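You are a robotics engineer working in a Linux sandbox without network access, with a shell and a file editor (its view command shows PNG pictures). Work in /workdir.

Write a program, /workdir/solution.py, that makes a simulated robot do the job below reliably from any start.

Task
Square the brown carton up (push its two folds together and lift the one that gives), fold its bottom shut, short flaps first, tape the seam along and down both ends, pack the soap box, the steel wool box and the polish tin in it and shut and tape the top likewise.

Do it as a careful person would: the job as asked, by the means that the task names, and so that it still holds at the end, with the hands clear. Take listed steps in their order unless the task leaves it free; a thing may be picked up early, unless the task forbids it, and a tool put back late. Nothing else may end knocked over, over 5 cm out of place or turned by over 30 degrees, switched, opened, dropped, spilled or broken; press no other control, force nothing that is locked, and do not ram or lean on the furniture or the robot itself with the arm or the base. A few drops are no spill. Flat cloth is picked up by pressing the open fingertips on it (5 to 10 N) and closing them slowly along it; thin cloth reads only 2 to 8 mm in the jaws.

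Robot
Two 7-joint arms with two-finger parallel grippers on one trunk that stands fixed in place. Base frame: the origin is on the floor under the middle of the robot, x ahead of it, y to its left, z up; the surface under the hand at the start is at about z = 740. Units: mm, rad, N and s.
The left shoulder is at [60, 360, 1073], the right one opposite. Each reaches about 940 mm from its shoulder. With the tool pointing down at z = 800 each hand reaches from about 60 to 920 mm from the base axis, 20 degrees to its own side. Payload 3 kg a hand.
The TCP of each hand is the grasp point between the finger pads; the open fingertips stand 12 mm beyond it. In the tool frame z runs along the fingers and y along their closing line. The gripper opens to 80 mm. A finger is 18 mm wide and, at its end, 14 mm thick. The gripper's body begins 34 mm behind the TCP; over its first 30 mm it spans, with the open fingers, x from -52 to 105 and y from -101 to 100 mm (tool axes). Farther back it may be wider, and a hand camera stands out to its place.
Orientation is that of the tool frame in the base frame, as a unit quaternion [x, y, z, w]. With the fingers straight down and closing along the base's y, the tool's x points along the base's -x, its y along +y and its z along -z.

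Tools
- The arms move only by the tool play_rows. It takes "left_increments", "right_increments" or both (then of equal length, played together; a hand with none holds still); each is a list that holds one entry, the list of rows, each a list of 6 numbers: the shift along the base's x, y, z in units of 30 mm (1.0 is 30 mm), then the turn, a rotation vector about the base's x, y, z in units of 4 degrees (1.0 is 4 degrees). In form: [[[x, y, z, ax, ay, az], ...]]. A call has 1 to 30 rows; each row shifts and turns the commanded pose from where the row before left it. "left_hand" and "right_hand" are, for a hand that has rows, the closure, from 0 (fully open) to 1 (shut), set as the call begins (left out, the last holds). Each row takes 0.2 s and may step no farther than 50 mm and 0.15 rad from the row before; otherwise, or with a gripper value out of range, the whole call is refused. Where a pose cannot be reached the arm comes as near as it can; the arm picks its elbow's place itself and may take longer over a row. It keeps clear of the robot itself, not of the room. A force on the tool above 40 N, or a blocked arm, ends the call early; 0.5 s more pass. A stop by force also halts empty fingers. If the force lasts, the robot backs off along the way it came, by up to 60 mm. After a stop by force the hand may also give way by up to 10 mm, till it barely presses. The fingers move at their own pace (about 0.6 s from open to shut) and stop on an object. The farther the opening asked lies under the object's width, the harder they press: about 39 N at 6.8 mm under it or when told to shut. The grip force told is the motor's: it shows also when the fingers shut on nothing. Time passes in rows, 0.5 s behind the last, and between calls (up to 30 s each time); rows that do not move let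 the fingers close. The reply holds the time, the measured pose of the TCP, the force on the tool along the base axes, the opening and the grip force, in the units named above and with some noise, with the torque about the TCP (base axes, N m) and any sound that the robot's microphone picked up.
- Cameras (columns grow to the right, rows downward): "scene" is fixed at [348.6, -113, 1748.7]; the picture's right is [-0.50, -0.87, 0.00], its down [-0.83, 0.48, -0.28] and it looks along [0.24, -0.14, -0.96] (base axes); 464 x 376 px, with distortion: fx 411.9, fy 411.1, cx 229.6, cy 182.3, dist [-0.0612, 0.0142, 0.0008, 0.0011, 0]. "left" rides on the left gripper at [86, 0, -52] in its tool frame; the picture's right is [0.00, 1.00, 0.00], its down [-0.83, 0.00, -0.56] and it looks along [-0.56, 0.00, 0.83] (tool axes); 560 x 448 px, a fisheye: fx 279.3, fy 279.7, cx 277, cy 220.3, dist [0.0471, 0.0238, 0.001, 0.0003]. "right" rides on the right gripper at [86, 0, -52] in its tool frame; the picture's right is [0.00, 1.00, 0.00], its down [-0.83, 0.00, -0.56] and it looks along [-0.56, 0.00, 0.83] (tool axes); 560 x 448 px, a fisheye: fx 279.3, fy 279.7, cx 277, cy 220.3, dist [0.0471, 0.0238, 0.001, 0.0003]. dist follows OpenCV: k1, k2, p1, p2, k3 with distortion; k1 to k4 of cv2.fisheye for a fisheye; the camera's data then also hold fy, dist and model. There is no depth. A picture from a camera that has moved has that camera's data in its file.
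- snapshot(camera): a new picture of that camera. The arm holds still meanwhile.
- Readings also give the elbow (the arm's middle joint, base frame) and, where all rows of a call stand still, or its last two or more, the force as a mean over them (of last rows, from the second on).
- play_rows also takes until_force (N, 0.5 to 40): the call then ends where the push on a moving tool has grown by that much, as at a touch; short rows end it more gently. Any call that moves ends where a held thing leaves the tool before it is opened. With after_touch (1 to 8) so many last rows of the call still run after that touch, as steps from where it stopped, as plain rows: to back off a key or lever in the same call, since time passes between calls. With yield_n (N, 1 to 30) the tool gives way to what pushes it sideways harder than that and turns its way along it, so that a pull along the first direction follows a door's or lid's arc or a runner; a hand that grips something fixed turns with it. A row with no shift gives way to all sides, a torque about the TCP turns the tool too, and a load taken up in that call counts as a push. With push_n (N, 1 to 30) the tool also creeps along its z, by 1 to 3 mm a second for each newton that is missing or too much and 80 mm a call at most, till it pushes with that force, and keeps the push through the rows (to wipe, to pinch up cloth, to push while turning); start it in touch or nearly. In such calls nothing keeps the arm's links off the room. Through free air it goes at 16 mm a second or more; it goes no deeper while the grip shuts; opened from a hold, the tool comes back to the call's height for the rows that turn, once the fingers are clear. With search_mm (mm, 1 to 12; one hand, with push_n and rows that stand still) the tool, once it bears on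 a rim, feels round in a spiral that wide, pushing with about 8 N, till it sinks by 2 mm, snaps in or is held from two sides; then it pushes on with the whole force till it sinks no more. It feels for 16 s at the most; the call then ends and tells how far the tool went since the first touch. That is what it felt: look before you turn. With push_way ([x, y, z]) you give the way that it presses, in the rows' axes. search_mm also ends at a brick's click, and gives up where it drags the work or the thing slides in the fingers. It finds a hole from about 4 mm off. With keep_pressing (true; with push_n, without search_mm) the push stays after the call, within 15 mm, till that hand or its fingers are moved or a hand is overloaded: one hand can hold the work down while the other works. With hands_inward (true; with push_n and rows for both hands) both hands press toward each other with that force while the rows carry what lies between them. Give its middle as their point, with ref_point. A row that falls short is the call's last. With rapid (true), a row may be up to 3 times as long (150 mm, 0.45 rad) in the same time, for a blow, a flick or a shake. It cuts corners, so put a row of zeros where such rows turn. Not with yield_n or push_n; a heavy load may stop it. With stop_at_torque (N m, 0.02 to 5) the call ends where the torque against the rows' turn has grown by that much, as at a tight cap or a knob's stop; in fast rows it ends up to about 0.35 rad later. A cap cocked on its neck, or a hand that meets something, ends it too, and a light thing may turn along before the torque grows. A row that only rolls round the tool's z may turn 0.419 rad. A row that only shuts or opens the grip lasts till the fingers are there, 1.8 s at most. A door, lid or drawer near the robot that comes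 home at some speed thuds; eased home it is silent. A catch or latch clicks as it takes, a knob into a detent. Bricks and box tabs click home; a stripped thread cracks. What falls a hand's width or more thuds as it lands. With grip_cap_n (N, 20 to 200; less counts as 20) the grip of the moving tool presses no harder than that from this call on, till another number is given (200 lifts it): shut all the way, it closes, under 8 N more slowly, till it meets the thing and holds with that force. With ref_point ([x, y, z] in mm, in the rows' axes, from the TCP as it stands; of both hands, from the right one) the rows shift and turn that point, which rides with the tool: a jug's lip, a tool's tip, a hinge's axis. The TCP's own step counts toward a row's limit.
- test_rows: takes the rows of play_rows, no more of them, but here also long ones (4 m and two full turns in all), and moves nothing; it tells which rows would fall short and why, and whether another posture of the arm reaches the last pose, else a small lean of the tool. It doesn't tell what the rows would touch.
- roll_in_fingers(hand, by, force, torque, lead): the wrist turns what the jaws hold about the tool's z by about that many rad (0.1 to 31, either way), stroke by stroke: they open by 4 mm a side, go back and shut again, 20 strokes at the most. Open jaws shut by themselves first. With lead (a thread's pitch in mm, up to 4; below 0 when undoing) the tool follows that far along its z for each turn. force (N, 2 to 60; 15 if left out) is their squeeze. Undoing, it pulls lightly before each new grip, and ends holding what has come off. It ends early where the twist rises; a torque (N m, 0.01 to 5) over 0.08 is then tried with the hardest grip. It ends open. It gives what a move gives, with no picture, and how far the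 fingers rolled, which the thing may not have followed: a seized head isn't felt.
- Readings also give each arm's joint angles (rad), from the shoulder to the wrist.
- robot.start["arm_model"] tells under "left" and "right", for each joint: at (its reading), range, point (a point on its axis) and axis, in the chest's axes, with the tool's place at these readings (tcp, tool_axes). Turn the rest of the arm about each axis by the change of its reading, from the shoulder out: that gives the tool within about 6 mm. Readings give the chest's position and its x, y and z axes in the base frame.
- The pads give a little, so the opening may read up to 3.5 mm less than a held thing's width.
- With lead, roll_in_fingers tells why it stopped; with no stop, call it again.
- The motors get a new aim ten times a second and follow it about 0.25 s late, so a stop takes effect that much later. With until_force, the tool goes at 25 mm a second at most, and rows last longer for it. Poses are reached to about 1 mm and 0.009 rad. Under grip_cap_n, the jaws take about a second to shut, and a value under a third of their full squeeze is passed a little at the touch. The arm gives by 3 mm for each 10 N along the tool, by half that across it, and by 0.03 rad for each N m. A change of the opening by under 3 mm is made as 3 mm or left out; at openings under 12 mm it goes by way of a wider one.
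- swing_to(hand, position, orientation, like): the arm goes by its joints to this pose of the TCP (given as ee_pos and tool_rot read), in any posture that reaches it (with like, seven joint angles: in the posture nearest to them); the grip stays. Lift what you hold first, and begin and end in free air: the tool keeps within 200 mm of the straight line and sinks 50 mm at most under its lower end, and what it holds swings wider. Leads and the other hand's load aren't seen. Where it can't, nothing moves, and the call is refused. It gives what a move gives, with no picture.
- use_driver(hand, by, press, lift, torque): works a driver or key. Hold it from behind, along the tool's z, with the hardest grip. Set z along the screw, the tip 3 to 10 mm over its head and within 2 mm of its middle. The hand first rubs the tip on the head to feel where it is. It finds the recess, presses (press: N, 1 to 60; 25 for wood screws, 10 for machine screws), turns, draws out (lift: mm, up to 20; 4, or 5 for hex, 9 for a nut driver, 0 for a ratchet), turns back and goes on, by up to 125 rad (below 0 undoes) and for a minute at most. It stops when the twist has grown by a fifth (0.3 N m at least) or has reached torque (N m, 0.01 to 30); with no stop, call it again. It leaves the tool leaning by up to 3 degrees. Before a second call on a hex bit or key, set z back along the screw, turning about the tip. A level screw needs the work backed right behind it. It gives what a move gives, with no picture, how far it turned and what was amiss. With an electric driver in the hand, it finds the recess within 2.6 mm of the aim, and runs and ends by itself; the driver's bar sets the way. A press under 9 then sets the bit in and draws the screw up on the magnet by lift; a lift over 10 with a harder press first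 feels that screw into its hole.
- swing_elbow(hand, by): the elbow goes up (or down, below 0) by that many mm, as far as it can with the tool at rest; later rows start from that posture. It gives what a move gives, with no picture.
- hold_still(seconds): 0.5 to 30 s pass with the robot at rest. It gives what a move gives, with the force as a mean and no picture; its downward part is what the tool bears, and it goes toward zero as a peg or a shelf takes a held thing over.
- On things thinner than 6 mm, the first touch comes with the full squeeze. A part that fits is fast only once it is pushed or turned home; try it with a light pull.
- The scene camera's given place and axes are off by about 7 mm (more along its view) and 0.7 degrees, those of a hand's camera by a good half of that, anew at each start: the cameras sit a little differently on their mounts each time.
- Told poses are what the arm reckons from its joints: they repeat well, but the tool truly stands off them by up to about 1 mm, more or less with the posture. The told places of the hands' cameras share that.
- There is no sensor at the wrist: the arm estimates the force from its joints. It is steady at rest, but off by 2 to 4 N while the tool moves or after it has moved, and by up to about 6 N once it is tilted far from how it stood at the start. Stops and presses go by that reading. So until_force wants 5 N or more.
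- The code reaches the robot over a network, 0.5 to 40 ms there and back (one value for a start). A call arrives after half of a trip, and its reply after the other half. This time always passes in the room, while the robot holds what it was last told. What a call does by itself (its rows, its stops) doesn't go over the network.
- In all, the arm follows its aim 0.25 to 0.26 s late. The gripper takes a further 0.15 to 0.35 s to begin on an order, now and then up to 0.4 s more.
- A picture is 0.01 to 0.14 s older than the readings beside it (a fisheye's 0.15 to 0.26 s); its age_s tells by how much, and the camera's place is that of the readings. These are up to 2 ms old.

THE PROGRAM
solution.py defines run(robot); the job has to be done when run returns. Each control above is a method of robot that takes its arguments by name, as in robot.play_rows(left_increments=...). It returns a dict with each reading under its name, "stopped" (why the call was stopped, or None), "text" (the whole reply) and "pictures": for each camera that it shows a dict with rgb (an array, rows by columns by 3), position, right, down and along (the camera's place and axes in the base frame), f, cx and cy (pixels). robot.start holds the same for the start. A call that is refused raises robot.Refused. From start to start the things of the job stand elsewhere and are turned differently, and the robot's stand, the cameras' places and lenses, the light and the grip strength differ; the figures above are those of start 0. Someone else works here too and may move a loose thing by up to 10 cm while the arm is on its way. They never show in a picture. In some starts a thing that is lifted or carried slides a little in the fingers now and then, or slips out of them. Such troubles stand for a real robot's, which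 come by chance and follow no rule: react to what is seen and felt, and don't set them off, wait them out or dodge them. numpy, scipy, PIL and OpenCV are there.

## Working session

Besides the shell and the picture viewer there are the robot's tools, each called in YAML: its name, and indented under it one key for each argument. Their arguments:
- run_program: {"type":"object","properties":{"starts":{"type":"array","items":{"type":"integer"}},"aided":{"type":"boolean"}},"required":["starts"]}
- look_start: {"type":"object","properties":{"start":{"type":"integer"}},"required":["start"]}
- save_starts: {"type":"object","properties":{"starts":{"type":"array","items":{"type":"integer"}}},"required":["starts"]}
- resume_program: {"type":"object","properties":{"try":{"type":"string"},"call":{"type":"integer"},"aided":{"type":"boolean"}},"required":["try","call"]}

Start 0 reads:
t: 0.0
left_ee_pos: [615.6, 117.5, 1002.9]
left_tool_rot: [0.0, 1.0, 0.0, 0.0]
left_force: [0.0, 0.0, 0.0]
left_moment: [0.0, 0.0, 0.0]
left_width: 80.1
left_gripper_force: 0.0
left_joint angles: [0.326, 0.243, 0.091, 1.934, -0.026, 0.967, 0.429]
left_elbow: [204.9, 303.0, 1359.9]
right_ee_pos: [493.9, -372.5, 1042.4]
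right_tool_rot: [-0.001, 1.0, 0.0, -0.001]
right_force: [0.0, 0.0, 0.0]
right_moment: [0.0, 0.0, 0.0]
right_width: 80.1
right_gripper_force: 0.1
right_joint angles: [-0.035, -0.307, 0.007, 2.482, 0.002, 0.969, -0.031]
right_elbow: [43.0, -358.9, 1399.0]
chest position: [0.1, 0.3, 1073.0]
chest axes: [[1.0, 0.0004, 0.0], [-0.0004, 1.0, 0.0], [0.0, 0.0, 1.0]]
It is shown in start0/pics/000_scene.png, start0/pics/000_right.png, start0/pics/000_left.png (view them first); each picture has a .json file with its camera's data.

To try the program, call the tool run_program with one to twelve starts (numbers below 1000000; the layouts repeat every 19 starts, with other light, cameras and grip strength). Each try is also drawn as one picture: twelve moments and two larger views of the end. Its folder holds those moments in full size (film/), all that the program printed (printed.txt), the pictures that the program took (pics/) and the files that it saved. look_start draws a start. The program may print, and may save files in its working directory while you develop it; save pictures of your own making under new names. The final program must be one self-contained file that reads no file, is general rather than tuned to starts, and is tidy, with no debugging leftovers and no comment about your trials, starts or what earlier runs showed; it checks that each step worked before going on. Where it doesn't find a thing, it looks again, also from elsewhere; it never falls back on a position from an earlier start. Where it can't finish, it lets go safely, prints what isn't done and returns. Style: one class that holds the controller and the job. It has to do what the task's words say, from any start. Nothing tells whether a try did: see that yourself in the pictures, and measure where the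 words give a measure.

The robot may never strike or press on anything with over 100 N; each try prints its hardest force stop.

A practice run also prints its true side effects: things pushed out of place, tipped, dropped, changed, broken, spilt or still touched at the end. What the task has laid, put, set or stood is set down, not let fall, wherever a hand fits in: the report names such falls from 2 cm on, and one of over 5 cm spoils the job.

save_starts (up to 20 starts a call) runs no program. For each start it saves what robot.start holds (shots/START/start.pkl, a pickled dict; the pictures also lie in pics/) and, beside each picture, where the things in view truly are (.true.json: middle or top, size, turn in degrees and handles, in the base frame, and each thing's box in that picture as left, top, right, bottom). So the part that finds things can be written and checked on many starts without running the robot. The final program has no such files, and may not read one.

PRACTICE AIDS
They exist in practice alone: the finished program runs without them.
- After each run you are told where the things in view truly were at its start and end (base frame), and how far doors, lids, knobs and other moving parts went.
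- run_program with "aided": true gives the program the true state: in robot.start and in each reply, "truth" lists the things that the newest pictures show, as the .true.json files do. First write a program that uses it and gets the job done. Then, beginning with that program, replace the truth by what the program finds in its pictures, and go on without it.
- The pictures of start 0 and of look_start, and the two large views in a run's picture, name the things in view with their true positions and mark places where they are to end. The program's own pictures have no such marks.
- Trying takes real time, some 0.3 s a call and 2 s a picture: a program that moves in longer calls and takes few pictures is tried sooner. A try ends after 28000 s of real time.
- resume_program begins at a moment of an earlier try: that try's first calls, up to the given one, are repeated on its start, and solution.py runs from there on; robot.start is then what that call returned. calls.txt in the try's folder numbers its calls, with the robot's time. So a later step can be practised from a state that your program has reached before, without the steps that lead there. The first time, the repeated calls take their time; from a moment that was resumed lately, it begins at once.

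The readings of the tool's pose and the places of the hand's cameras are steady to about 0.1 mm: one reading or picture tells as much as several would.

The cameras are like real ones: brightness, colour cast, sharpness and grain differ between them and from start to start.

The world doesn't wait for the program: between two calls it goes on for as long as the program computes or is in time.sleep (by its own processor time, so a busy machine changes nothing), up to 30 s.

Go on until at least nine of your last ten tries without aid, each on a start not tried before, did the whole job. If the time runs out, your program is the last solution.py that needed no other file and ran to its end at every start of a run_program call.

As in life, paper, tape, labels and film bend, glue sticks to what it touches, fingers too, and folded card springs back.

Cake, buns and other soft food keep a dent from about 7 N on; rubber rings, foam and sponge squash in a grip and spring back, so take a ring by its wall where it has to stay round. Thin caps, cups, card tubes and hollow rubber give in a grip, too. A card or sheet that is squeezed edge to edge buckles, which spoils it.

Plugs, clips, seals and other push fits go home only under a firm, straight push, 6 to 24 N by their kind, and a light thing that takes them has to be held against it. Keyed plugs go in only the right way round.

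```bash
cd /workdir; ls -laR . | head -50; cat start0/pics/*.json; nproc; free -g; python3 -V
```

```text
.:
total 16
drwxr-xr-x  4 agent agent 4096 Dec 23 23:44 .
drwxr-xr-x 22 root  root  4096 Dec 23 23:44 ..
drwxr-xr-x  2 agent agent 4096 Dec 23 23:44 pics
drwxr-xr-x  3 agent agent 4096 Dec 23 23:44 start0

./pics:
total 8
drwxr-xr-x 2 agent agent 4096 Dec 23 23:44 .
drwxr-xr-x 4 agent agent 4096 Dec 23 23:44 ..

./start0:
total 12
drwxr-xr-x 3 agent agent 4096 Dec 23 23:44 .
drwxr-xr-x 4 agent agent 4096 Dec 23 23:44 ..
drwxr-xr-x 2 agent agent 4096 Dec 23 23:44 pics

./start0/pics:
total 912
drwxr-xr-x 2 agent agent   4096 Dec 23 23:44 .
drwxr-xr-x 3 agent agent   4096 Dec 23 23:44 ..
-rw-r--r-- 1 agent agent    266 Jan  1  1970 000_left.json
-rw-r--r-- 1 agent agent 283577 Jan  1  1970 000_left.png
-rw-r--r-- 1 agent agent    269 Jan  1  1970 000_right.json
-rw-r--r-- 1 agent agent 371969 Jan  1  1970 000_right.png
-rw-r--r-- 1 agent agent    274 Jan  1  1970 000_scene.json
-rw-r--r-- 1 agent agent 252797 Jan  1  1970 000_scene.png
{"position": [528.9, 117.4, 1054.5], "right": [0.0004, 1.0, 0.002], "down": [0.8262, -0.0015, 0.5633], "along": [0.5633, 0.0013, -0.8262], "f": 279.3, "cx": 277.0, "cy": 220.3, "fy": 279.7, "dist": [0.0471, 0.0238, 0.001, 0.0003], "model": "fisheye", "age_s": 0.197}{"position": [407.1, -372.5, 1095.5], "right": [-0.0006, 1.0, 0.0016], "down": [0.8271, -0.0003, 0.5621], "along": [0.5621, 0.0016, -0.8271], "f": 279.3, "cx": 277.0, "cy": 220.3, "fy": 279.7, "dist": [0.0471, 0.0238, 0.001, 0.0003], "model": "fisheye", "age_s": 0.198}{"position": [348.6, -113.0, 1748.7], "right": [-0.4983, -0.867, 0.0], "down": [-0.8322, 0.4784, -0.2803], "along": [0.243, -0.1397, -0.9599], "f": 411.9, "cx": 229.6, "cy": 182.3, "fy": 411.1, "dist": [-0.0612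, 0.0142, 0.0008, 0.0011, 0], "model": "radial", "age_s": 0.043}2
               total        used        free      shared  buff/cache   available
Mem:               3           0           3           0           0           3
Swap:              0           0           0
Python 3.13.15
```

View /workdir/start0/pics/000_scene.png

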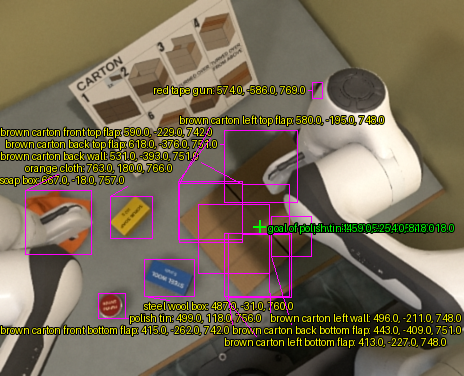

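View /workdir/start0/pics/000_right.png

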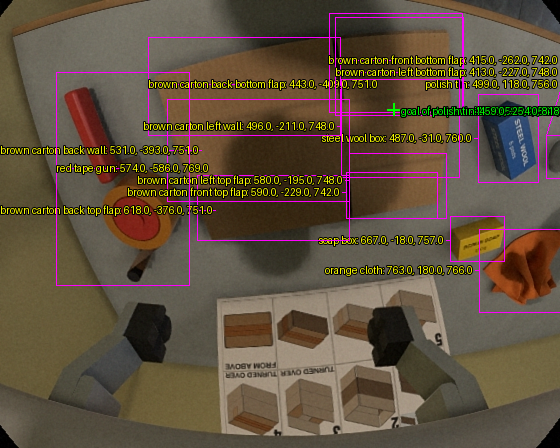

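View /workdir/start0/pics/000_left.png

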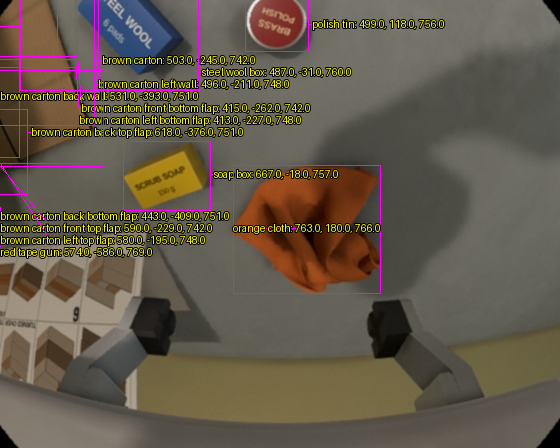

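save_starts:
  starts: [0,1,2,3,4,5,6,7,8,9,10,11,12,13,14,15,16,17,18]

```text
shots/0: start.pkl, pics/000_scene.true.json, pics/000_right.true.json, pics/000_left.true.json
shots/1: start.pkl, pics/000_scene.true.json, pics/000_right.true.json, pics/000_left.true.json
shots/2: start.pkl, pics/000_scene.true.json, pics/000_right.true.json, pics/000_left.true.json
shots/3: start.pkl, pics/000_scene.true.json, pics/000_right.true.json, pics/000_left.true.json
shots/4: start.pkl, pics/000_scene.true.json, pics/000_right.true.json, pics/000_left.true.json
shots/5: start.pkl, pics/000_scene.true.json, pics/000_right.true.json, pics/000_left.true.json
shots/6: start.pkl, pics/000_scene.true.json, pics/000_right.true.json, pics/000_left.true.json
shots/7: start.pkl, pics/000_scene.true.json, pics/000_right.true.json, pics/000_left.true.json
shots/8: start.pkl, pics/000_scene.true.json, pics/000_right.true.json, pics/000_left.true.json
shots/9: start.pkl, pics/000_scene.true.json, pics/000_right.true.json, pics/000_left.true.json
shots/10: start.pkl, pics/000_scene.true.json, pics/000_right.true.json, pics/000_left.true.json
shots/11: start.pkl, pics/000_scene.true.json, pics/000_right.true.json, pics/000_left.true.json
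shots/12: start.pkl, pics/000_scene.true.json, pics/000_right.true.json, pics/000_left.true.json
shots/13: start.pkl, pics/000_scene.true.json, pics/000_right.true.json, pics/000_left.true.json
shots/14: start.pkl, pics/000_scene.true.json, pics/000_right.true.json, pics/000_left.true.json
shots/15: start.pkl, pics/000_scene.true.json, pics/000_right.true.json, pics/000_left.true.json
shots/16: start.pkl, pics/000_scene.true.json, pics/000_right.true.json, pics/000_left.true.json
shots/17: start.pkl, pics/000_scene.true.json, pics/000_right.true.json, pics/000_left.true.json
shots/18: start.pkl, pics/000_scene.true.json, pics/000_right.true.json, pics/000_left.true.json
```

```bash
cd /workdir; ls -R shots/0; cat shots/0/pics/000_scene.true.json; echo; python3 -c "
import pickle
s=pickle.load(open('shots/0/start.pkl','rb'))
for k,v in s.items():
    if k=='pictures':
        for c,p in v.items(): print(c,{a:(b if a!='rgb' else b.shape) for a,b in p.items()})
    else: print(k,repr(v))
"; pip list 2>/dev/null
```

```text
shots/0:
pics
start.pkl

shots/0/pics:
000_left.json
000_left.png
000_left.true.json
000_right.json
000_right.png
000_right.true.json
000_scene.json
000_scene.png
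000_scene.true.json
{"time_s": 0.0, "things": [{"name": "brown carton", "centre": [503.0, -245.0, 742.0], "size": [220.0, 101.0, 4.0], "yaw": -79.0, "tilt": 0, "foot_top_z": [740.0, 743.0]}, {"name": "soap box", "centre": [667.0, -18.0, 757.0], "size": [90.0, 50.0, 34.0], "yaw": 109.0, "tilt": 0, "foot_top_z": [740.0, 774.0], "box": [110, 196, 152, 238]}, {"name": "brown carton inside", "top": [459.0, -254.0, 818.0], "size": [208.0, 138.0], "yaw": -79.0}, {"name": "steel wool box", "centre": [487.0, -31.0, 760.0], "size": [100.0, 52.0, 40.0], "yaw": 38.0, "tilt": 0, "foot_top_z": [740.0, 780.0], "box": [144, 259, 194, 296]}, {"name": "polish tin", "centre": [499.0, 118.0, 756.0], "size": [56.0, 56.0, 32.0], "yaw": -109.0, "tilt": 0, "foot_top_z": [740.0, 772.0], "box": [98, 293, 125, 318]}, {"name": "orange cloth", "centre": [763.0, 180.0, 766.0], "corners": [[666.0, 238.0, 758.0], [688.0, 98.0, 743.0], [829.0, 118.0, 748.0], [778.0, 262.0, 787.0]], "top_z": 811.0, "own_corners": [[837.0, 143.0, 743.0], [753.0, 228.0, 743.0], [665.0, 235.0, 743.0], [762.0, 56.0, 743.0]], "lies_open": 0.28, "box": [25, 190, 91, 254]}, {"name": "brown carton back wall", "centre": [531.0, -393.0, 751.0], "moves": "turns", "axis": [-0.98, -0.19, 0.0], "pivot": [551.0, -501.0, 749.0], "now": 178.0, "shut_open": [90.0, 0.0], "box": [242, 184, 289, 234]}, {"name": "brown carton back bottom flap", "centre": [443.0, -409.0, 751.0], "handles": [[421.0, -450.0, 751.0]], "moves": "turns", "axis": [0.19, -0.98, 0.0], "pivot": [481.0, -402.0, 751.0], "now": 0.0, "shut_open": [90.0, 0.0], "box": [271, 216, 311, 256]}, {"name": "brown carton back top flap", "centre": [618.0, -376.0, 751.0], "handles": [[647.0, -371.0, 751.0]], "moves": "turns", "axis": [-0.19, 0.98, 0.0], "pivot": [580.0, -383.0, 751.0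], "now": 0.0, "shut_open": [90.0, 0.0], "box": [224, 130, 297, 202]}, {"name": "brown carton front bottom flap", "centre": [415.0, -262.0, 742.0], "handles": [[380.0, -232.0, 742.0]], "moves": "turns", "axis": [-0.19, 0.98, 0.0], "pivot": [453.0, -255.0, 742.0], "now": 0.0, "shut_open": [90.0, 0.0], "box": [228, 233, 291, 297]}, {"name": "brown carton left wall", "centre": [496.0, -211.0, 748.0], "moves": "turns", "axis": [-0.98, -0.19, 0.0], "pivot": [510.0, -285.0, 749.0], "now": 2.0, "shut_open": [90.0, 0.0], "box": [198, 204, 269, 273]}, {"name": "brown carton left bottom flap", "centre": [413.0, -227.0, 748.0], "handles": [[388.0, -256.0, 749.0]], "moves": "turns", "axis": [0.19, -0.98, 0.03], "pivot": [450.0, -219.0, 748.0], "now": 0.0, "shut_open": [90.0, 0.0], "box": [224, 233, 289, 296]}, {"name": "brown carton front top flap", "centre": [590.0, -229.0, 742.0], "handles": [[619.0, -223.0, 742.0]], "moves": "turns", "axis": [0.19, -0.98, 0.0], "pivot": [553.0, -236.0, 742.0], "now": 0.0, "shut_open": [90.0, 0.0], "box": [178, 181, 242, 239]}, {"name": "brown carton left top flap", "centre": [580.0, -195.0, 748.0], "handles": [[609.0, -190.0, 748.0]], "moves": "turns", "axis": [-0.19, 0.98, -0.03], "pivot": [542.0, -202.0, 748.0], "now": 0.0, "shut_open": [90.0, 0.0], "box": [179, 183, 242, 242]}, {"name": "red tape gun", "centre": [574.0, -586.0, 769.0], "size": [307.0, 125.0, 58.0], "yaw": 10.0, "tilt": 0, "foot_top_z": [740.0, 798.0], "handles": [[485.0, -619.0, 769.0]], "box": [312, 82, 322, 98]}]}
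stopped None
text 't: 0.0\nleft_ee_pos: [615.6, 117.5, 1002.9]\nleft_tool_rot: [0.0, 1.0, 0.0, 0.0]\nleft_force: [0.0, 0.0, 0.0]\nleft_moment: [0.0, 0.0, 0.0]\nleft_width: 80.1\nleft_gripper_force: 0.0\nleft_joint angles: [0.326, 0.243, 0.091, 1.934, -0.026, 0.967, 0.429]\nleft_elbow: [204.9, 303.0, 1359.9]\nright_ee_pos: [493.9, -372.5, 1042.4]\nright_tool_rot: [-0.001, 1.0, 0.0, -0.001]\nright_force: [0.0, 0.0, 0.0]\nright_moment: [0.0, 0.0, 0.0]\nright_width: 80.1\nright_gripper_force: 0.1\nright_joint angles: [-0.035, -0.307, 0.007, 2.482, 0.002, 0.969, -0.031]\nright_elbow: [43.0, -358.9, 1399.0]\nchest position: [0.1, 0.3, 1073.0]\nchest axes: [[1.0, 0.0004, 0.0], [-0.0004, 1.0, 0.0], [0.0, 0.0, 1.0]]'
t 0.0
left_ee_pos [615.6, 117.5, 1002.9]
left_tool_rot [0.0, 1.0, 0.0, 0.0]
left_force [0.0, 0.0, 0.0]
left_moment [0.0, 0.0, 0.0]
left_width 80.1
left_gripper_force 0.0
left_joint angles [0.326, 0.243, 0.091, 1.934, -0.026, 0.967, 0.429]
left_elbow [204.9, 303.0, 1359.9]
right_ee_pos [493.9, -372.5, 1042.4]
right_tool_rot [-0.001, 1.0, 0.0, -0.001]
right_force [0.0, 0.0, 0.0]
right_moment [0.0, 0.0, 0.0]
right_width 80.1
right_gripper_force 0.1
right_joint angles [-0.035, -0.307, 0.007, 2.482, 0.002, 0.969, -0.031]
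right_elbow [43.0, -358.9, 1399.0]
chest position [0.1, 0.3, 1073.0]
chest axes [[1.0, 0.0004, 0.0], [-0.0004, 1.0, 0.0], [0.0, 0.0, 1.0]]
scene {'position': array([ 348.6, -113. , 1748.7]), 'right': array([-0.4983, -0.867 ,  0.    ]), 'down': array([-0.8322,  0.4784, -0.2803]), 'along': array([ 0.243 , -0.1397, -0.9599]), 'f': 411.9, 'cx': 229.6, 'cy': 182.3, 'fy': 411.1, 'dist': array([-0.0612,  0.0142,  0.0008,  0.0011,  0.    ]), 'model': 'radial', 'age_s': 0.043, 'rgb': (376, 464, 3)}
right {'position': array([ 407.1, -372.5, 1095.5]), 'right': array([-6.0e-04,  1.0e+00,  1.6e-03]), 'down': array([ 8.271e-01, -3.000e-04,  5.621e-01]), 'along': array([ 0.5621,  0.0016, -0.8271]), 'f': 279.3, 'cx': 277.0, 'cy': 220.3, 'fy': 279.7, 'dist': array([0.0471, 0.0238, 0.001 , 0.0003]), 'model': 'fisheye', 'age_s': 0.198, 'rgb': (448, 560, 3)}
left {'position': array([ 528.9,  117.4, 1054.5]), 'right': array([4.e-04, 1.e+00, 2.e-03]), 'down': array([ 0.8262, -0.0015,  0.5633]), 'along': array([ 0.5633,  0.0013, -0.8262]), 'f': 279.3, 'cx': 277.0, 'cy': 220.3, 'fy': 279.7, 'dist': array([0.0471, 0.0238, 0.001 , 0.0003]), 'model': 'fisheye', 'age_s': 0.197, 'rgb': (448, 560, 3)}
arm_model {'left': {'at': [0.32725, 0.24173, 0.09006, 1.93452, -0.02635, 0.96604, 0.4297], 'range': [[-2.86234, 2.86234], [-1.72788, 1.72788], [-2.86234, 2.86234], [0.10472, 3.03687], [-2.86234, 2.86234], [-0.57596, 3.12414], [-3.64774, 2.07694]], 'point': [[60.0, 360.0, 0.0], [60.0, 360.0, 0.0], [131.6, 335.7, 306.8], [204.8, 303.0, 287.1], [535.6, 153.9, 136.8], [535.6, 153.9, 136.8], [615.6, 117.2, 29.8]], 'axis': [[0.0, 0.0, -1.0], [0.3214, 0.947, 0.0], [-0.2267, 0.0769, -0.9709], [0.4028, 0.915, -0.0215], [-0.7481, 0.3427, 0.5683], [0.4166, 0.9091, 0.0002], [-0.0004, 0.0, 1.0]], 'slides': [False, False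, False, False, False, False, False], 'tcp': [615.6, 117.2, -70.2], 'tool_axes': [[-1.0, 0.0, -0.0004], [0.0, 1.0, 0.0], [0.0004, 0.0, -1.0]]}, 'right': {'at': [-0.03508, -0.3077, 0.00628, 2.48116, 0.00209, 0.96918, -0.03142], 'range': [[-2.86234, 2.86234], [-1.72788, 1.72788], [-2.86234, 2.86234], [0.10472, 3.03687], [-2.86234, 2.86234], [-0.57596, 3.12414], [-3.64774, 2.07694]], 'point': [[60.0, -360.0, 0.0], [60.0, -360.0, 0.0], [-35.6, -356.6, 301.2], [43.0, -358.9, 326.1], [405.9, -369.8, 176.4], [405.9, -369.8, 176.4], [493.8, -372.4, 69.3]], 'axis': [[0.0, 0.0, 1.0], [0.0351, 0.9994, 0.0], [-0.3026, 0.0106, 0.953], [0.0292, 0.9996, -0.0019], [0.8234, -0.0251, -0.5669], [0.0304, 0.9995, -0.0001], [-0.001, -0.0001, -1.0]], 'slides': [False, False, False, False, False, False, False], 'tcp': [493.7, -372.5, -30.7], 'tool_axes': [[-1.0, -0.0011, 0.001], [-0.0011, 1.0, -0.0001], [-0.001, -0.0001, -1.0]]}}
```

```bash
cd /workdir; mkdir -p v; python3 -c "
import pickle, numpy as np, cv2
from PIL import Image
ims=[pickle.load(open(f'shots/{i}/start.pkl','rb'))['pictures'] for i in range(19)]
def grid(L,n):
    while len(L)%n: L.append(L[0]*0)
    return np.vstack([np.hstack(L[i:i+n]) for i in range(0,len(L),n)])
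Image.fromarray(grid([p['scene']['rgb'] for p in ims[:9]],3)).save('v/a.png')
Image.fromarray(grid([p['scene']['rgb'] for p in ims[9:]],4)).save('v/b.png')
Image.fromarray(ims[0]['scene']['rgb']).resize((464*3,376*3),Image.LANCZOS).save('v/c.png')
Image.fromarray(ims[0]['right']['rgb'][::-1,::-1]).resize((560*3,448*3),Image.LANCZOS).save('v/d.png')
"; python3 -c "
import importlib
for m in ['numpy','scipy','cv2','PIL','matplotlib','mujoco','sklearn','torch','numba']:
    try: print(m, importlib.import_module(m).__version__)
    except Exception as e: print(m,'no')
"; which gcc g++
```

```text
numpy 2.3.5
scipy 1.16.1
cv2 4.12.0
PIL 12.3.0
matplotlib no
mujoco 3.10.0
sklearn no
torch no
numba nowhich: no gcc in (/usr/local/sbin:/usr/local/bin:/usr/sbin:/usr/bin:/sbin:/bin)
which: no g++ in (/usr/local/sbin:/usr/local/bin:/usr/sbin:/usr/bin:/sbin:/bin)
```

View /workdir/v/a.png

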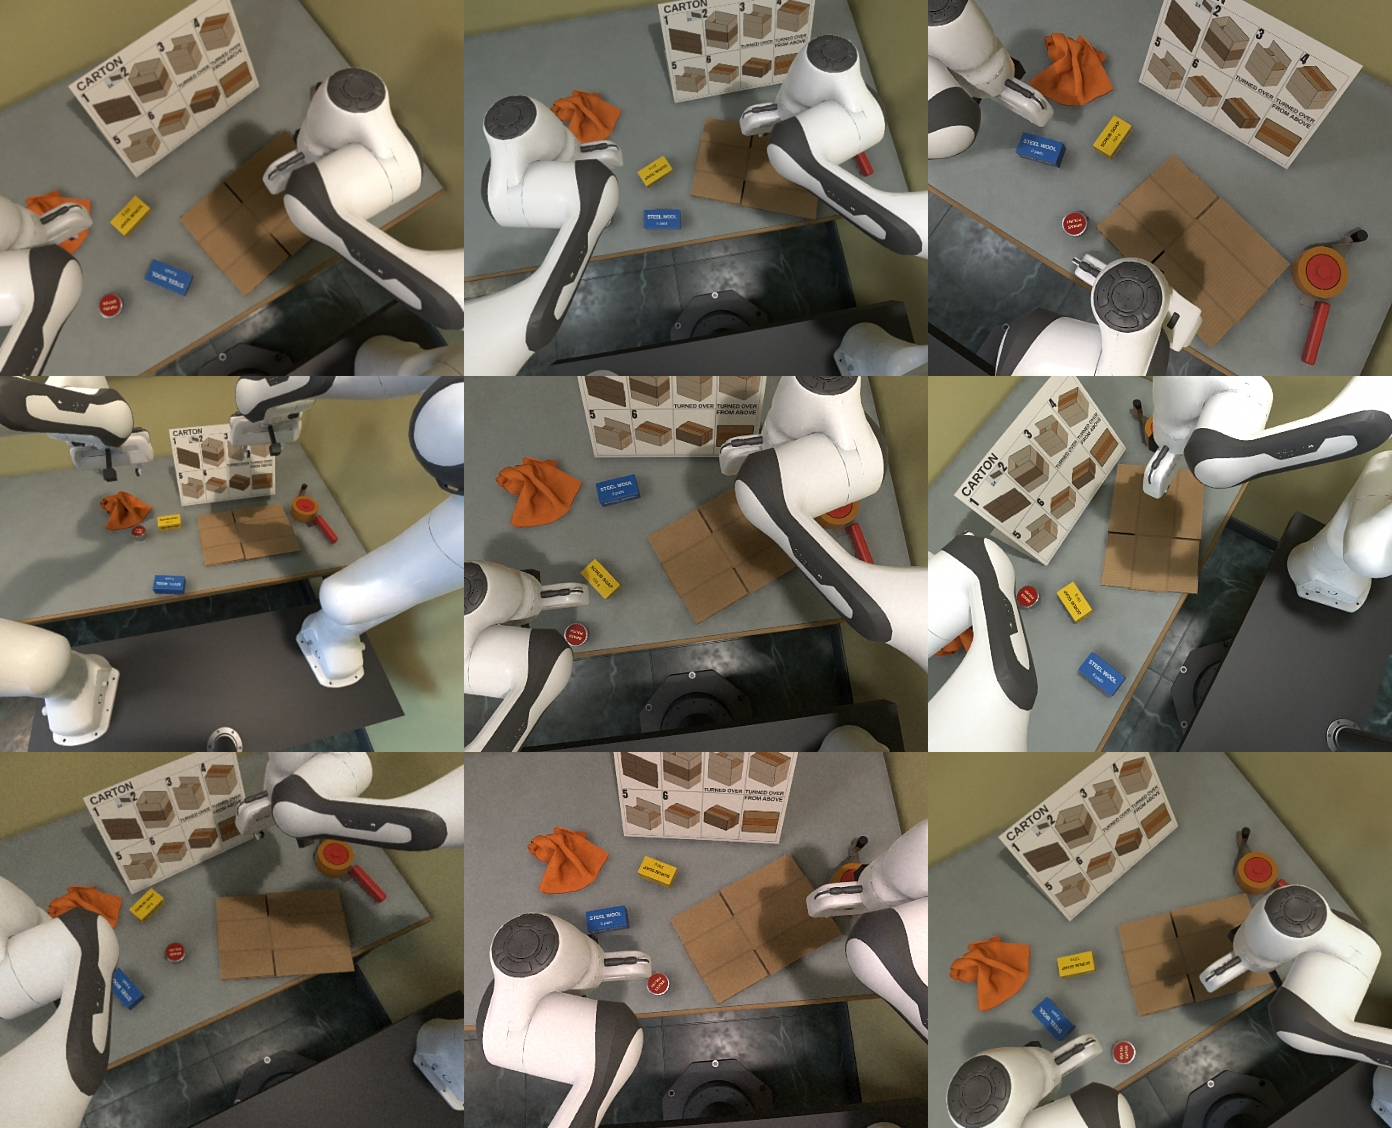

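View /workdir/v/b.png

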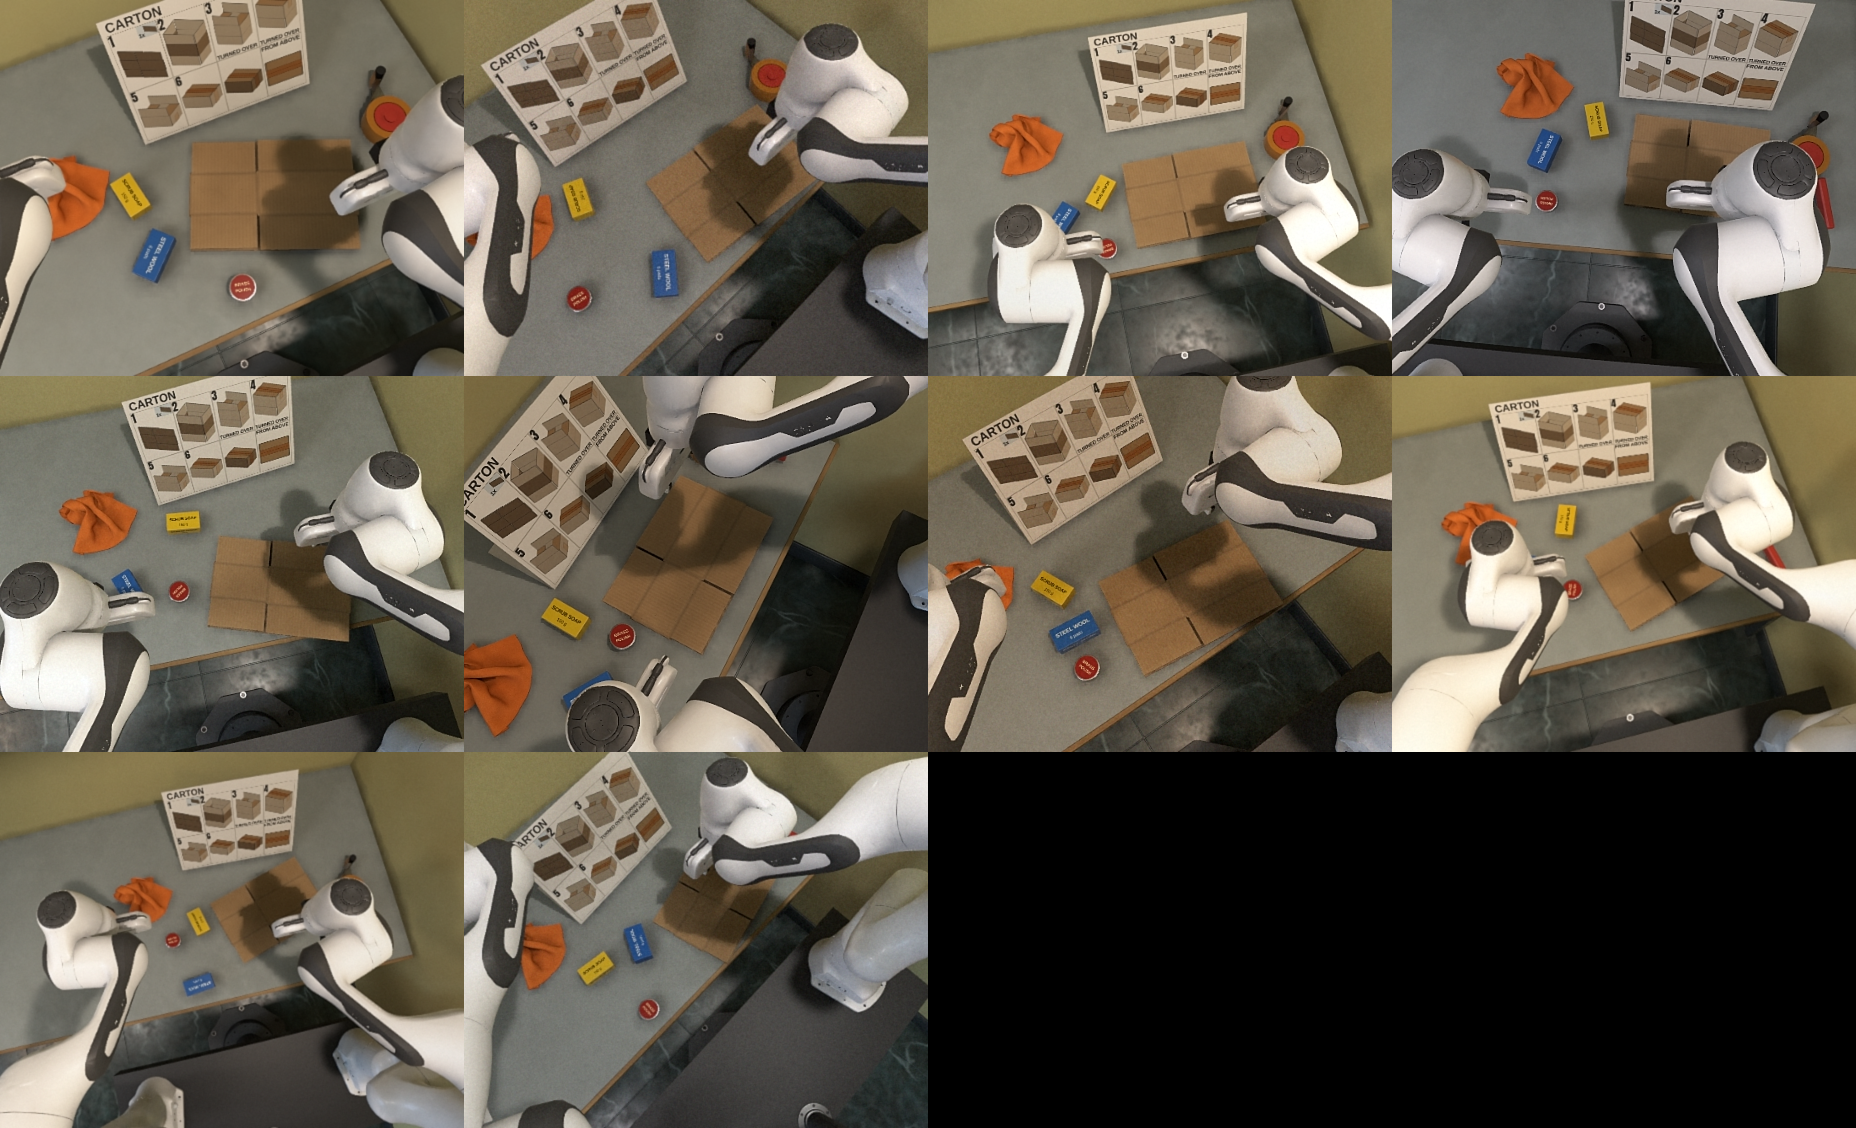

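View /workdir/v/c.png

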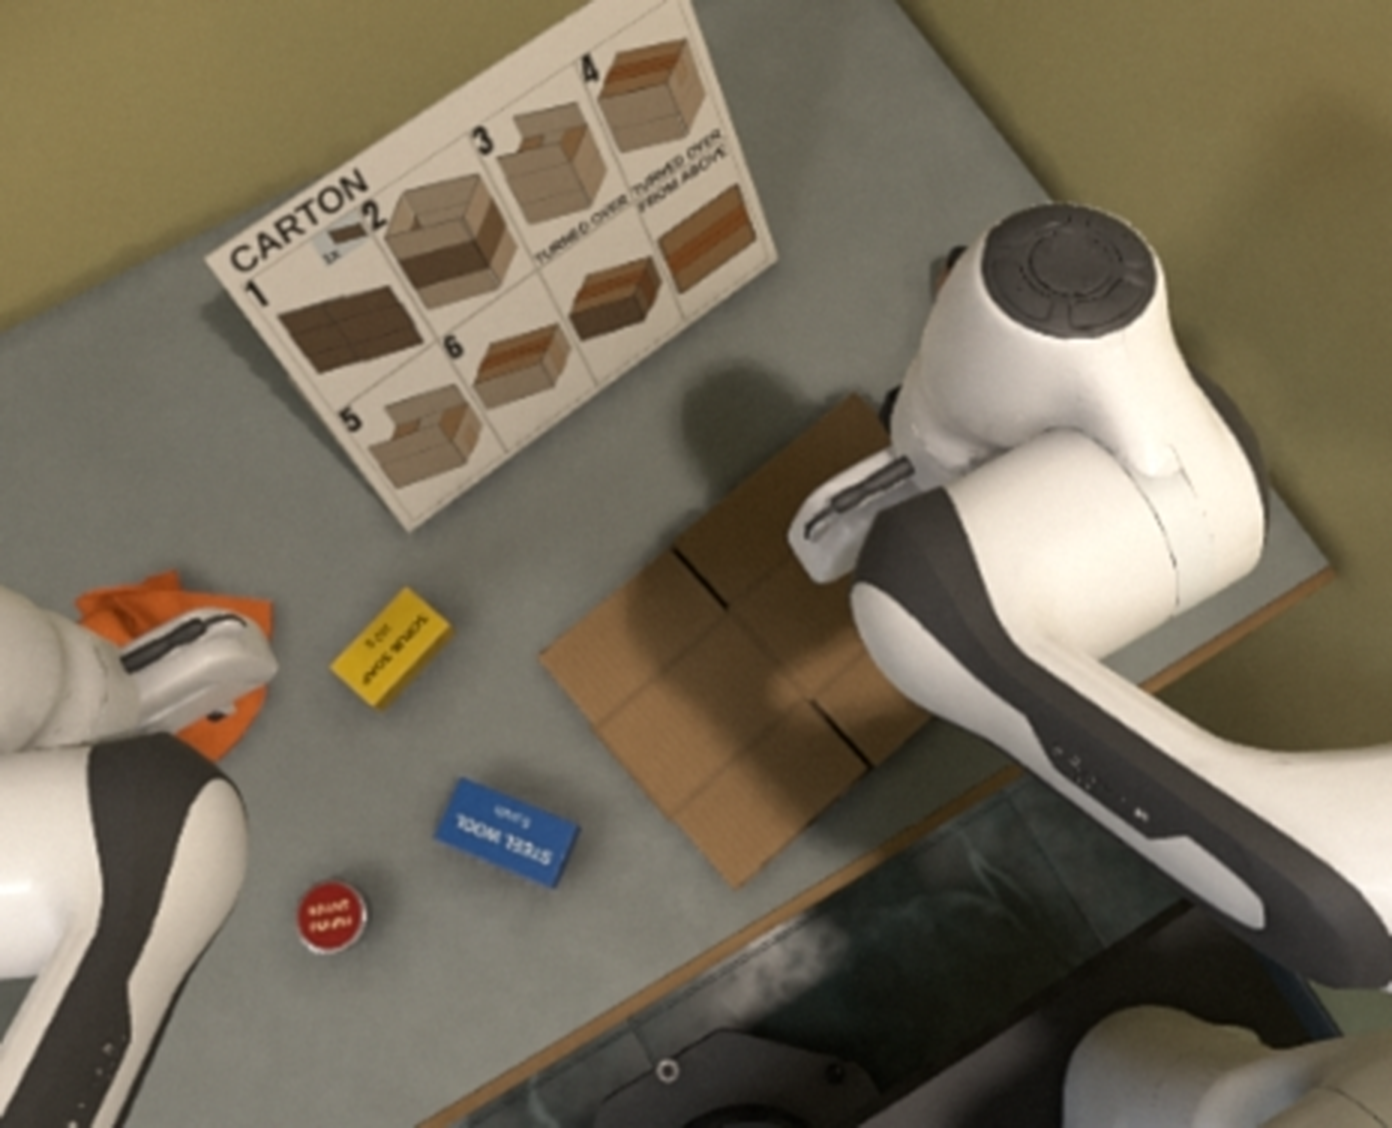

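View /workdir/v/d.png

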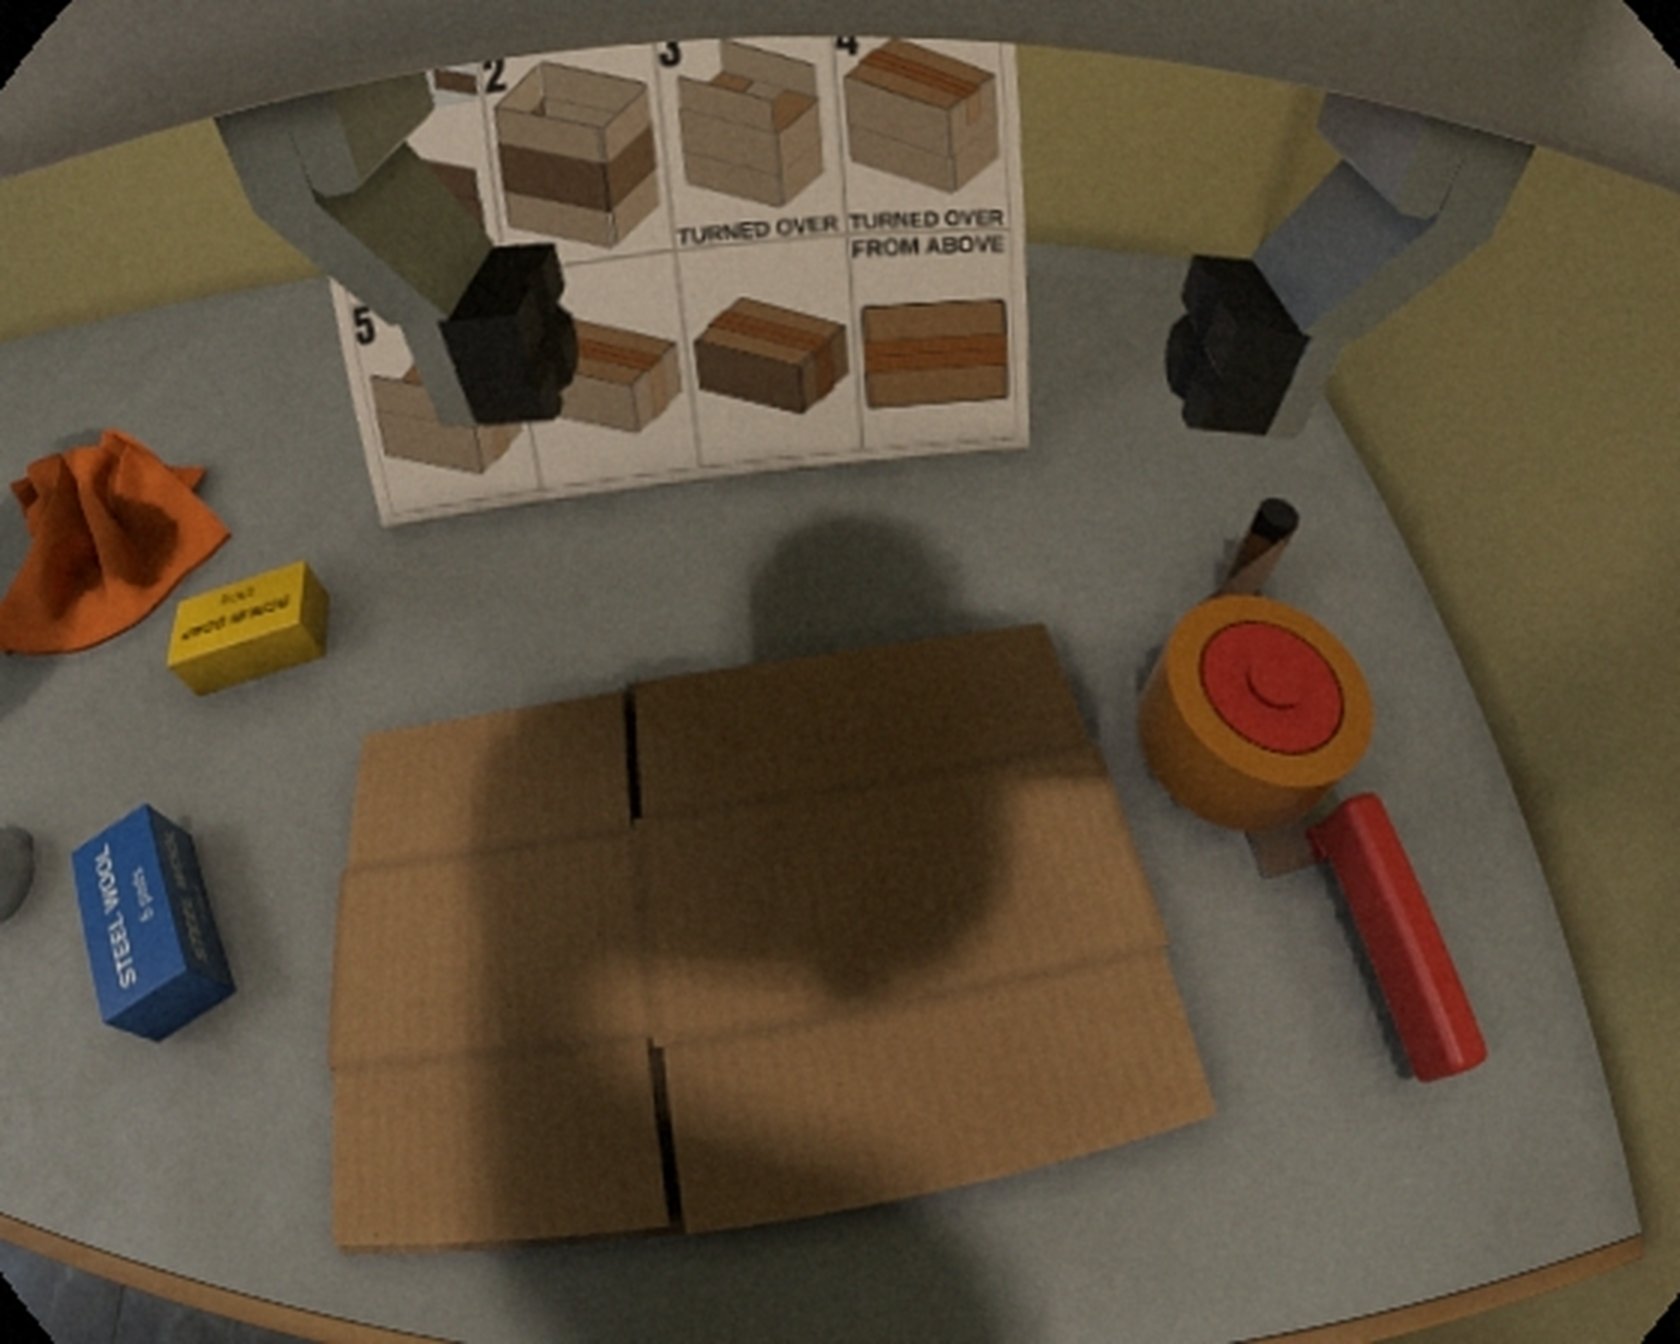

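```bash
cd /workdir; cat > tab.py <<'E'
import json,pickle,numpy as np
for i in range(19):
    th={}
    for c in ['scene','left','right']:
        for t in json.load(open(f'shots/{i}/pics/000_{c}.true.json'))['things']: th[t['name']]=t
    s=pickle.load(open(f'shots/{i}/start.pkl','rb'))
    print(i,'chest',s['chest position'],'cam',s['pictures']['scene']['position'],round(s['pictures']['scene']['f']),'L',s['left_ee_pos'],'R',s['right_ee_pos'])
    o=''
    for n in ['brown carton','red tape gun','soap box','steel wool box','polish tin']:
        t=th.get(n)
        if t: o+=f"  {n.split()[-2]} {[int(v) for v in t['centre']]} {[int(v) for v in t['size']]} {t['yaw']:.0f}"
    print(o, 'cloth',th.get('orange cloth',{}).get('centre'), [ (n[13:],th[n]['now']) for n in th if 'wall' in n], [n for n in th if not any(k in n for k in ['carton','gun','soap','steel','polish','cloth'])])
E
python3 tab.py
```

```text
0 chest [0.1, 0.3, 1073.0] cam [ 348.6 -113.  1748.7] 412 L [615.6, 117.5, 1002.9] R [493.9, -372.5, 1042.4]
  brown [503, -245, 742] [220, 101, 4] -79  tape [574, -586, 769] [307, 125, 58] 10  soap [667, -18, 757] [90, 50, 34] 109  wool [487, -31, 760] [100, 52, 40] 38  polish [499, 118, 756] [56, 56, 32] -109 cloth [763.0, 180.0, 766.0] [('back wall', 178.0), ('left wall', 2.0)] []
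1 chest [0.1, -0.1, 1073.0] cam [ 357.3   56.7 1776.1] 360 L [582.9, 262.7, 1066.5] R [611.1, -177.8, 1049.5]
  brown [638, -104, 742] [220, 101, 4] -111  tape [674, -436, 769] [307, 125, 58] 10  soap [642, 129, 757] [90, 50, 34] 114  wool [500, 129, 760] [100, 52, 40] -99  polish [532, 297, 756] [56, 56, 32] -150 cloth [863.0, 330.0, 766.0] [('back wall', 178.0), ('left wall', 2.0)] []
2 chest [0.0, -0.0, 1073.0] cam [ 485.8 -238.7 1735.6] 442 L [639.4, 158.0, 1015.4] R [467.4, -218.9, 1004.7]
  brown [641, -180, 742] [220, 101, 4] -105  soap [749, 34, 757] [90, 50, 34] -2  wool [636, 163, 760] [100, 52, 40] -76  polish [529, -4, 756] [56, 56, 32] 131 cloth [863.0, 230.0, 766.0] [('back wall', 178.0), ('left wall', 2.0)] []
3 chest [-0.0, 0.1, 1073.0] cam [ -91.6  -14.7 1493.7] 244 L [528.8, 169.6, 1059.0] R [547.3, -249.1, 1066.4]
  brown [498, -136, 742] [220, 101, 4] -90  tape [524, -486, 769] [307, 125, 58] 10  soap [595, 85, 757] [90, 50, 34] -90  wool [312, 101, 760] [100, 52, 40] 78  polish [562, 205, 756] [56, 56, 32] 74 cloth [713.0, 280.0, 766.0] [('back wall', 178.0), ('left wall', 2.0)] []
4 chest [-0.1, -0.1, 1072.9] cam [ 413.2  -34.7 1747.6] 407 L [489.1, 245.3, 976.2] R [663.7, -210.9, 1070.4]
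  brown [570, -93, 742] [220, 101, 4] -67  tape [624, -436, 769] [307, 125, 58] 10  soap [550, 175, 757] [90, 50, 34] -143  wool [770, 112, 760] [100, 52, 40] -83  polish [425, 245, 756] [56, 56, 32] 68 cloth [813.0, 330.0, 766.0] [('back wall', 178.0), ('left wall', 2.0)] []
5 chest [-0.0, -0.1, 1072.9] cam [ 279.2  106.4 1696.1] 376 L [653.5, 154.8, 1036.0] R [451.2, -278.2, 1030.5]
  brown [458, -188, 742] [220, 101, 4] -66  tape [574, -536, 769] [307, 125, 58] 10  soap [558, 33, 757] [90, 50, 34] -25  wool [405, 148, 760] [100, 52, 40] 173  polish [668, 81, 756] [56, 56, 32] -11 cloth [763.0, 230.0, 766.0] [('back wall', 178.0), ('left wall', 2.0)] []
6 chest [0.0, 0.0, 1072.9] cam [ 242.9  173.6 1696.4] 361 L [542.2, 372.5, 1050.8] R [656.0, -137.7, 1044.8]
  brown [541, -51, 742] [220, 101, 4] -111  tape [624, -386, 769] [307, 125, 58] 10  soap [746, 198, 757] [90, 50, 34] -65  wool [542, 336, 760] [100, 52, 40] 19  polish [578, 176, 756] [56, 56, 32] 75 cloth [813.0, 380.0, 766.0] [('left wall', 2.0), ('back wall', 178.0)] []
7 chest [0.1, -0.0, 1073.0] cam [ 410.7   45.6 1701.6] 384 L [499.0, 219.4, 1049.0] R [573.6, -240.7, 1061.4]
  brown [596, -45, 742] [220, 101, 4] -65  tape [674, -386, 769] [307, 125, 58] 10  soap [791, 126, 757] [90, 50, 34] 63  wool [671, 261, 760] [100, 52, 40] -85  polish [499, 142, 756] [56, 56, 32] 133 cloth None [('back wall', 178.0), ('left wall', 2.0)] []
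8 chest [-0.0, -0.1, 1073.1] cam [ 461.2   93.1 1725.3] 380 L [518.0, 277.5, 1030.9] R [506.3, -125.9, 1016.9]
  brown [634, -38, 742] [220, 101, 4] -107  tape [674, -386, 769] [307, 125, 58] 10  soap [743, 171, 757] [90, 50, 34] 71  wool [650, 286, 760] [100, 52, 40] 14  polish [490, 176, 756] [56, 56, 32] 151 cloth [863.0, 380.0, 766.0] [('back wall', 178.0), ('left wall', 2.0)] []
9 chest [-0.1, 0.1, 1072.9] cam [ 333.3   -6.8 1722.7] 460 L [621.4, 228.0, 1066.4] R [430.6, -309.0, 1053.3]
  brown [593, -142, 742] [220, 101, 4] -113  tape [574, -536, 769] [307, 125, 58] 10  soap [680, 79, 757] [90, 50, 34] -169  wool [537, 79, 760] [100, 52, 40] 134  polish [403, -63, 756] [56, 56, 32] -105 cloth [763.0, 230.0, 766.0] [('back wall', 178.0), ('left wall', 2.0)] []
10 chest [0.0, -0.1, 1073.0] cam [ 280.7   77.4 1703.2] 416 L [676.3, 178.5, 1040.5] R [420.5, -308.9, 986.5]
  brown [489, -182, 742] [220, 101, 4] -96  tape [574, -536, 769] [307, 125, 58] 10  soap [697, 60, 757] [90, 50, 34] -21  wool [422, 26, 760] [100, 52, 40] 142  polish [509, 201, 756] [56, 56, 32] -99 cloth [763.0, 230.0, 766.0] [('back wall', 178.0), ('left wall', 2.0)] []
11 chest [-0.0, -0.1, 1073.0] cam [ 278.7  102.1 2053.1] 482 L [481.9, 267.6, 1079.0] R [503.0, -186.6, 1051.9]
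  brown [660, -5, 742] [220, 101, 4] -90  tape [724, -386, 769] [307, 125, 58] 10  soap [705, 173, 757] [90, 50, 34] 142  wool [642, 293, 760] [100, 52, 40] 139  polish [545, 182, 756] [56, 56, 32] 101 cloth None [('back wall', 178.0), ('left wall', 2.0)] []
12 chest [-0.2, 0.1, 1072.9] cam [ 397.7  -42.9 1770.7] 405 L [491.5, 215.6, 996.5] R [516.6, -223.1, 1074.8]
  brown [668, -170, 742] [220, 101, 4] -93  soap [764, 33, 757] [90, 50, 34] -165  wool [670, 160, 760] [100, 52, 40] 163  polish [538, 138, 756] [56, 56, 32] 89 cloth [863.0, 230.0, 766.0] [('back wall', 178.0), ('left wall', 2.0)] []
13 chest [-0.1, 0.1, 1073.1] cam [ 333.4   47.  1704.7] 368 L [467.1, 244.8, 1023.2] R [553.7, -240.3, 977.0]
  brown [538, -71, 742] [220, 101, 4] -108  tape [624, -436, 769] [307, 125, 58] 10  soap [742, 82, 757] [90, 50, 34] -96  wool [578, 250, 760] [100, 52, 40] -158  polish [550, 124, 756] [56, 56, 32] 125 cloth [813.0, 330.0, 766.0] [('back wall', 178.0), ('left wall', 2.0)] []
14 chest [-0.1, -0.0, 1073.1] cam [ 380.1  213.5 1710.8] 452 L [454.4, 238.5, 987.8] R [611.0, -178.5, 1024.1]
  brown [560, -55, 742] [220, 101, 4] -90  tape [624, -436, 769] [307, 125, 58] 10  soap [726, 125, 757] [90, 50, 34] 179  wool [590, 234, 760] [100, 52, 40] -121  polish [598, 101, 756] [56, 56, 32] -130 cloth [813.0, 330.0, 766.0] [('back wall', 178.0), ('left wall', 2.0)] []
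15 chest [-0.1, 0.0, 1073.1] cam [ 282.2   39.1 1710.8] 429 L [633.5, 214.3, 995.1] R [561.6, -308.7, 1036.6]
  brown [527, -139, 742] [220, 101, 4] -96  tape [624, -536, 769] [307, 125, 58] 10  soap [700, 51, 757] [90, 50, 34] -154  wool [581, 59, 760] [100, 52, 40] -95  polish [496, 76, 756] [56, 56, 32] -159 cloth [813.0, 230.0, 766.0] [('back wall', 178.0), ('left wall', 2.0)] []
16 chest [-0.1, 0.1, 1073.0] cam [ 195.6   63.9 2026.3] 482 L [528.4, 191.4, 1008.6] R [551.2, -240.5, 1061.1]
  brown [573, -100, 742] [220, 101, 4] -72  tape [624, -436, 769] [307, 125, 58] 10  soap [770, 69, 757] [90, 50, 34] 161  wool [635, 197, 760] [100, 52, 40] 155  polish [564, 93, 756] [56, 56, 32] -18 cloth [813.0, 330.0, 766.0] [('back wall', 178.0), ('left wall', 2.0)] []
17 chest [0.0, -0.1, 1072.9] cam [ 408.3   27.1 1794.7] 295 L [582.1, 280.8, 1043.0] R [491.6, -208.4, 1039.0]
  brown [593, -106, 742] [220, 101, 4] -73  tape [574, -486, 769] [307, 125, 58] 10  soap [622, 86, 757] [90, 50, 34] 14  wool [405, 131, 760] [100, 52, 40] 96  polish [576, 188, 756] [56, 56, 32] -86 cloth [763.0, 280.0, 766.0] [('back wall', 178.0), ('left wall', 2.0)] []
18 chest [0.1, -0.1, 1073.0] cam [ 174.1   74.5 1743.6] 361 L [671.4, 149.4, 1060.2] R [442.2, -275.0, 978.7]
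  brown [421, -221, 742] [220, 101, 4] -76  tape [524, -536, 769] [307, 125, 58] 10  soap [525, 120, 757] [90, 50, 34] -98  wool [493, -12, 760] [100, 52, 40] -25  polish [337, 95, 756] [56, 56, 32] 177 cloth [713.0, 230.0, 766.0] [('back wall', 178.0), ('left wall', 2.0)] []
```

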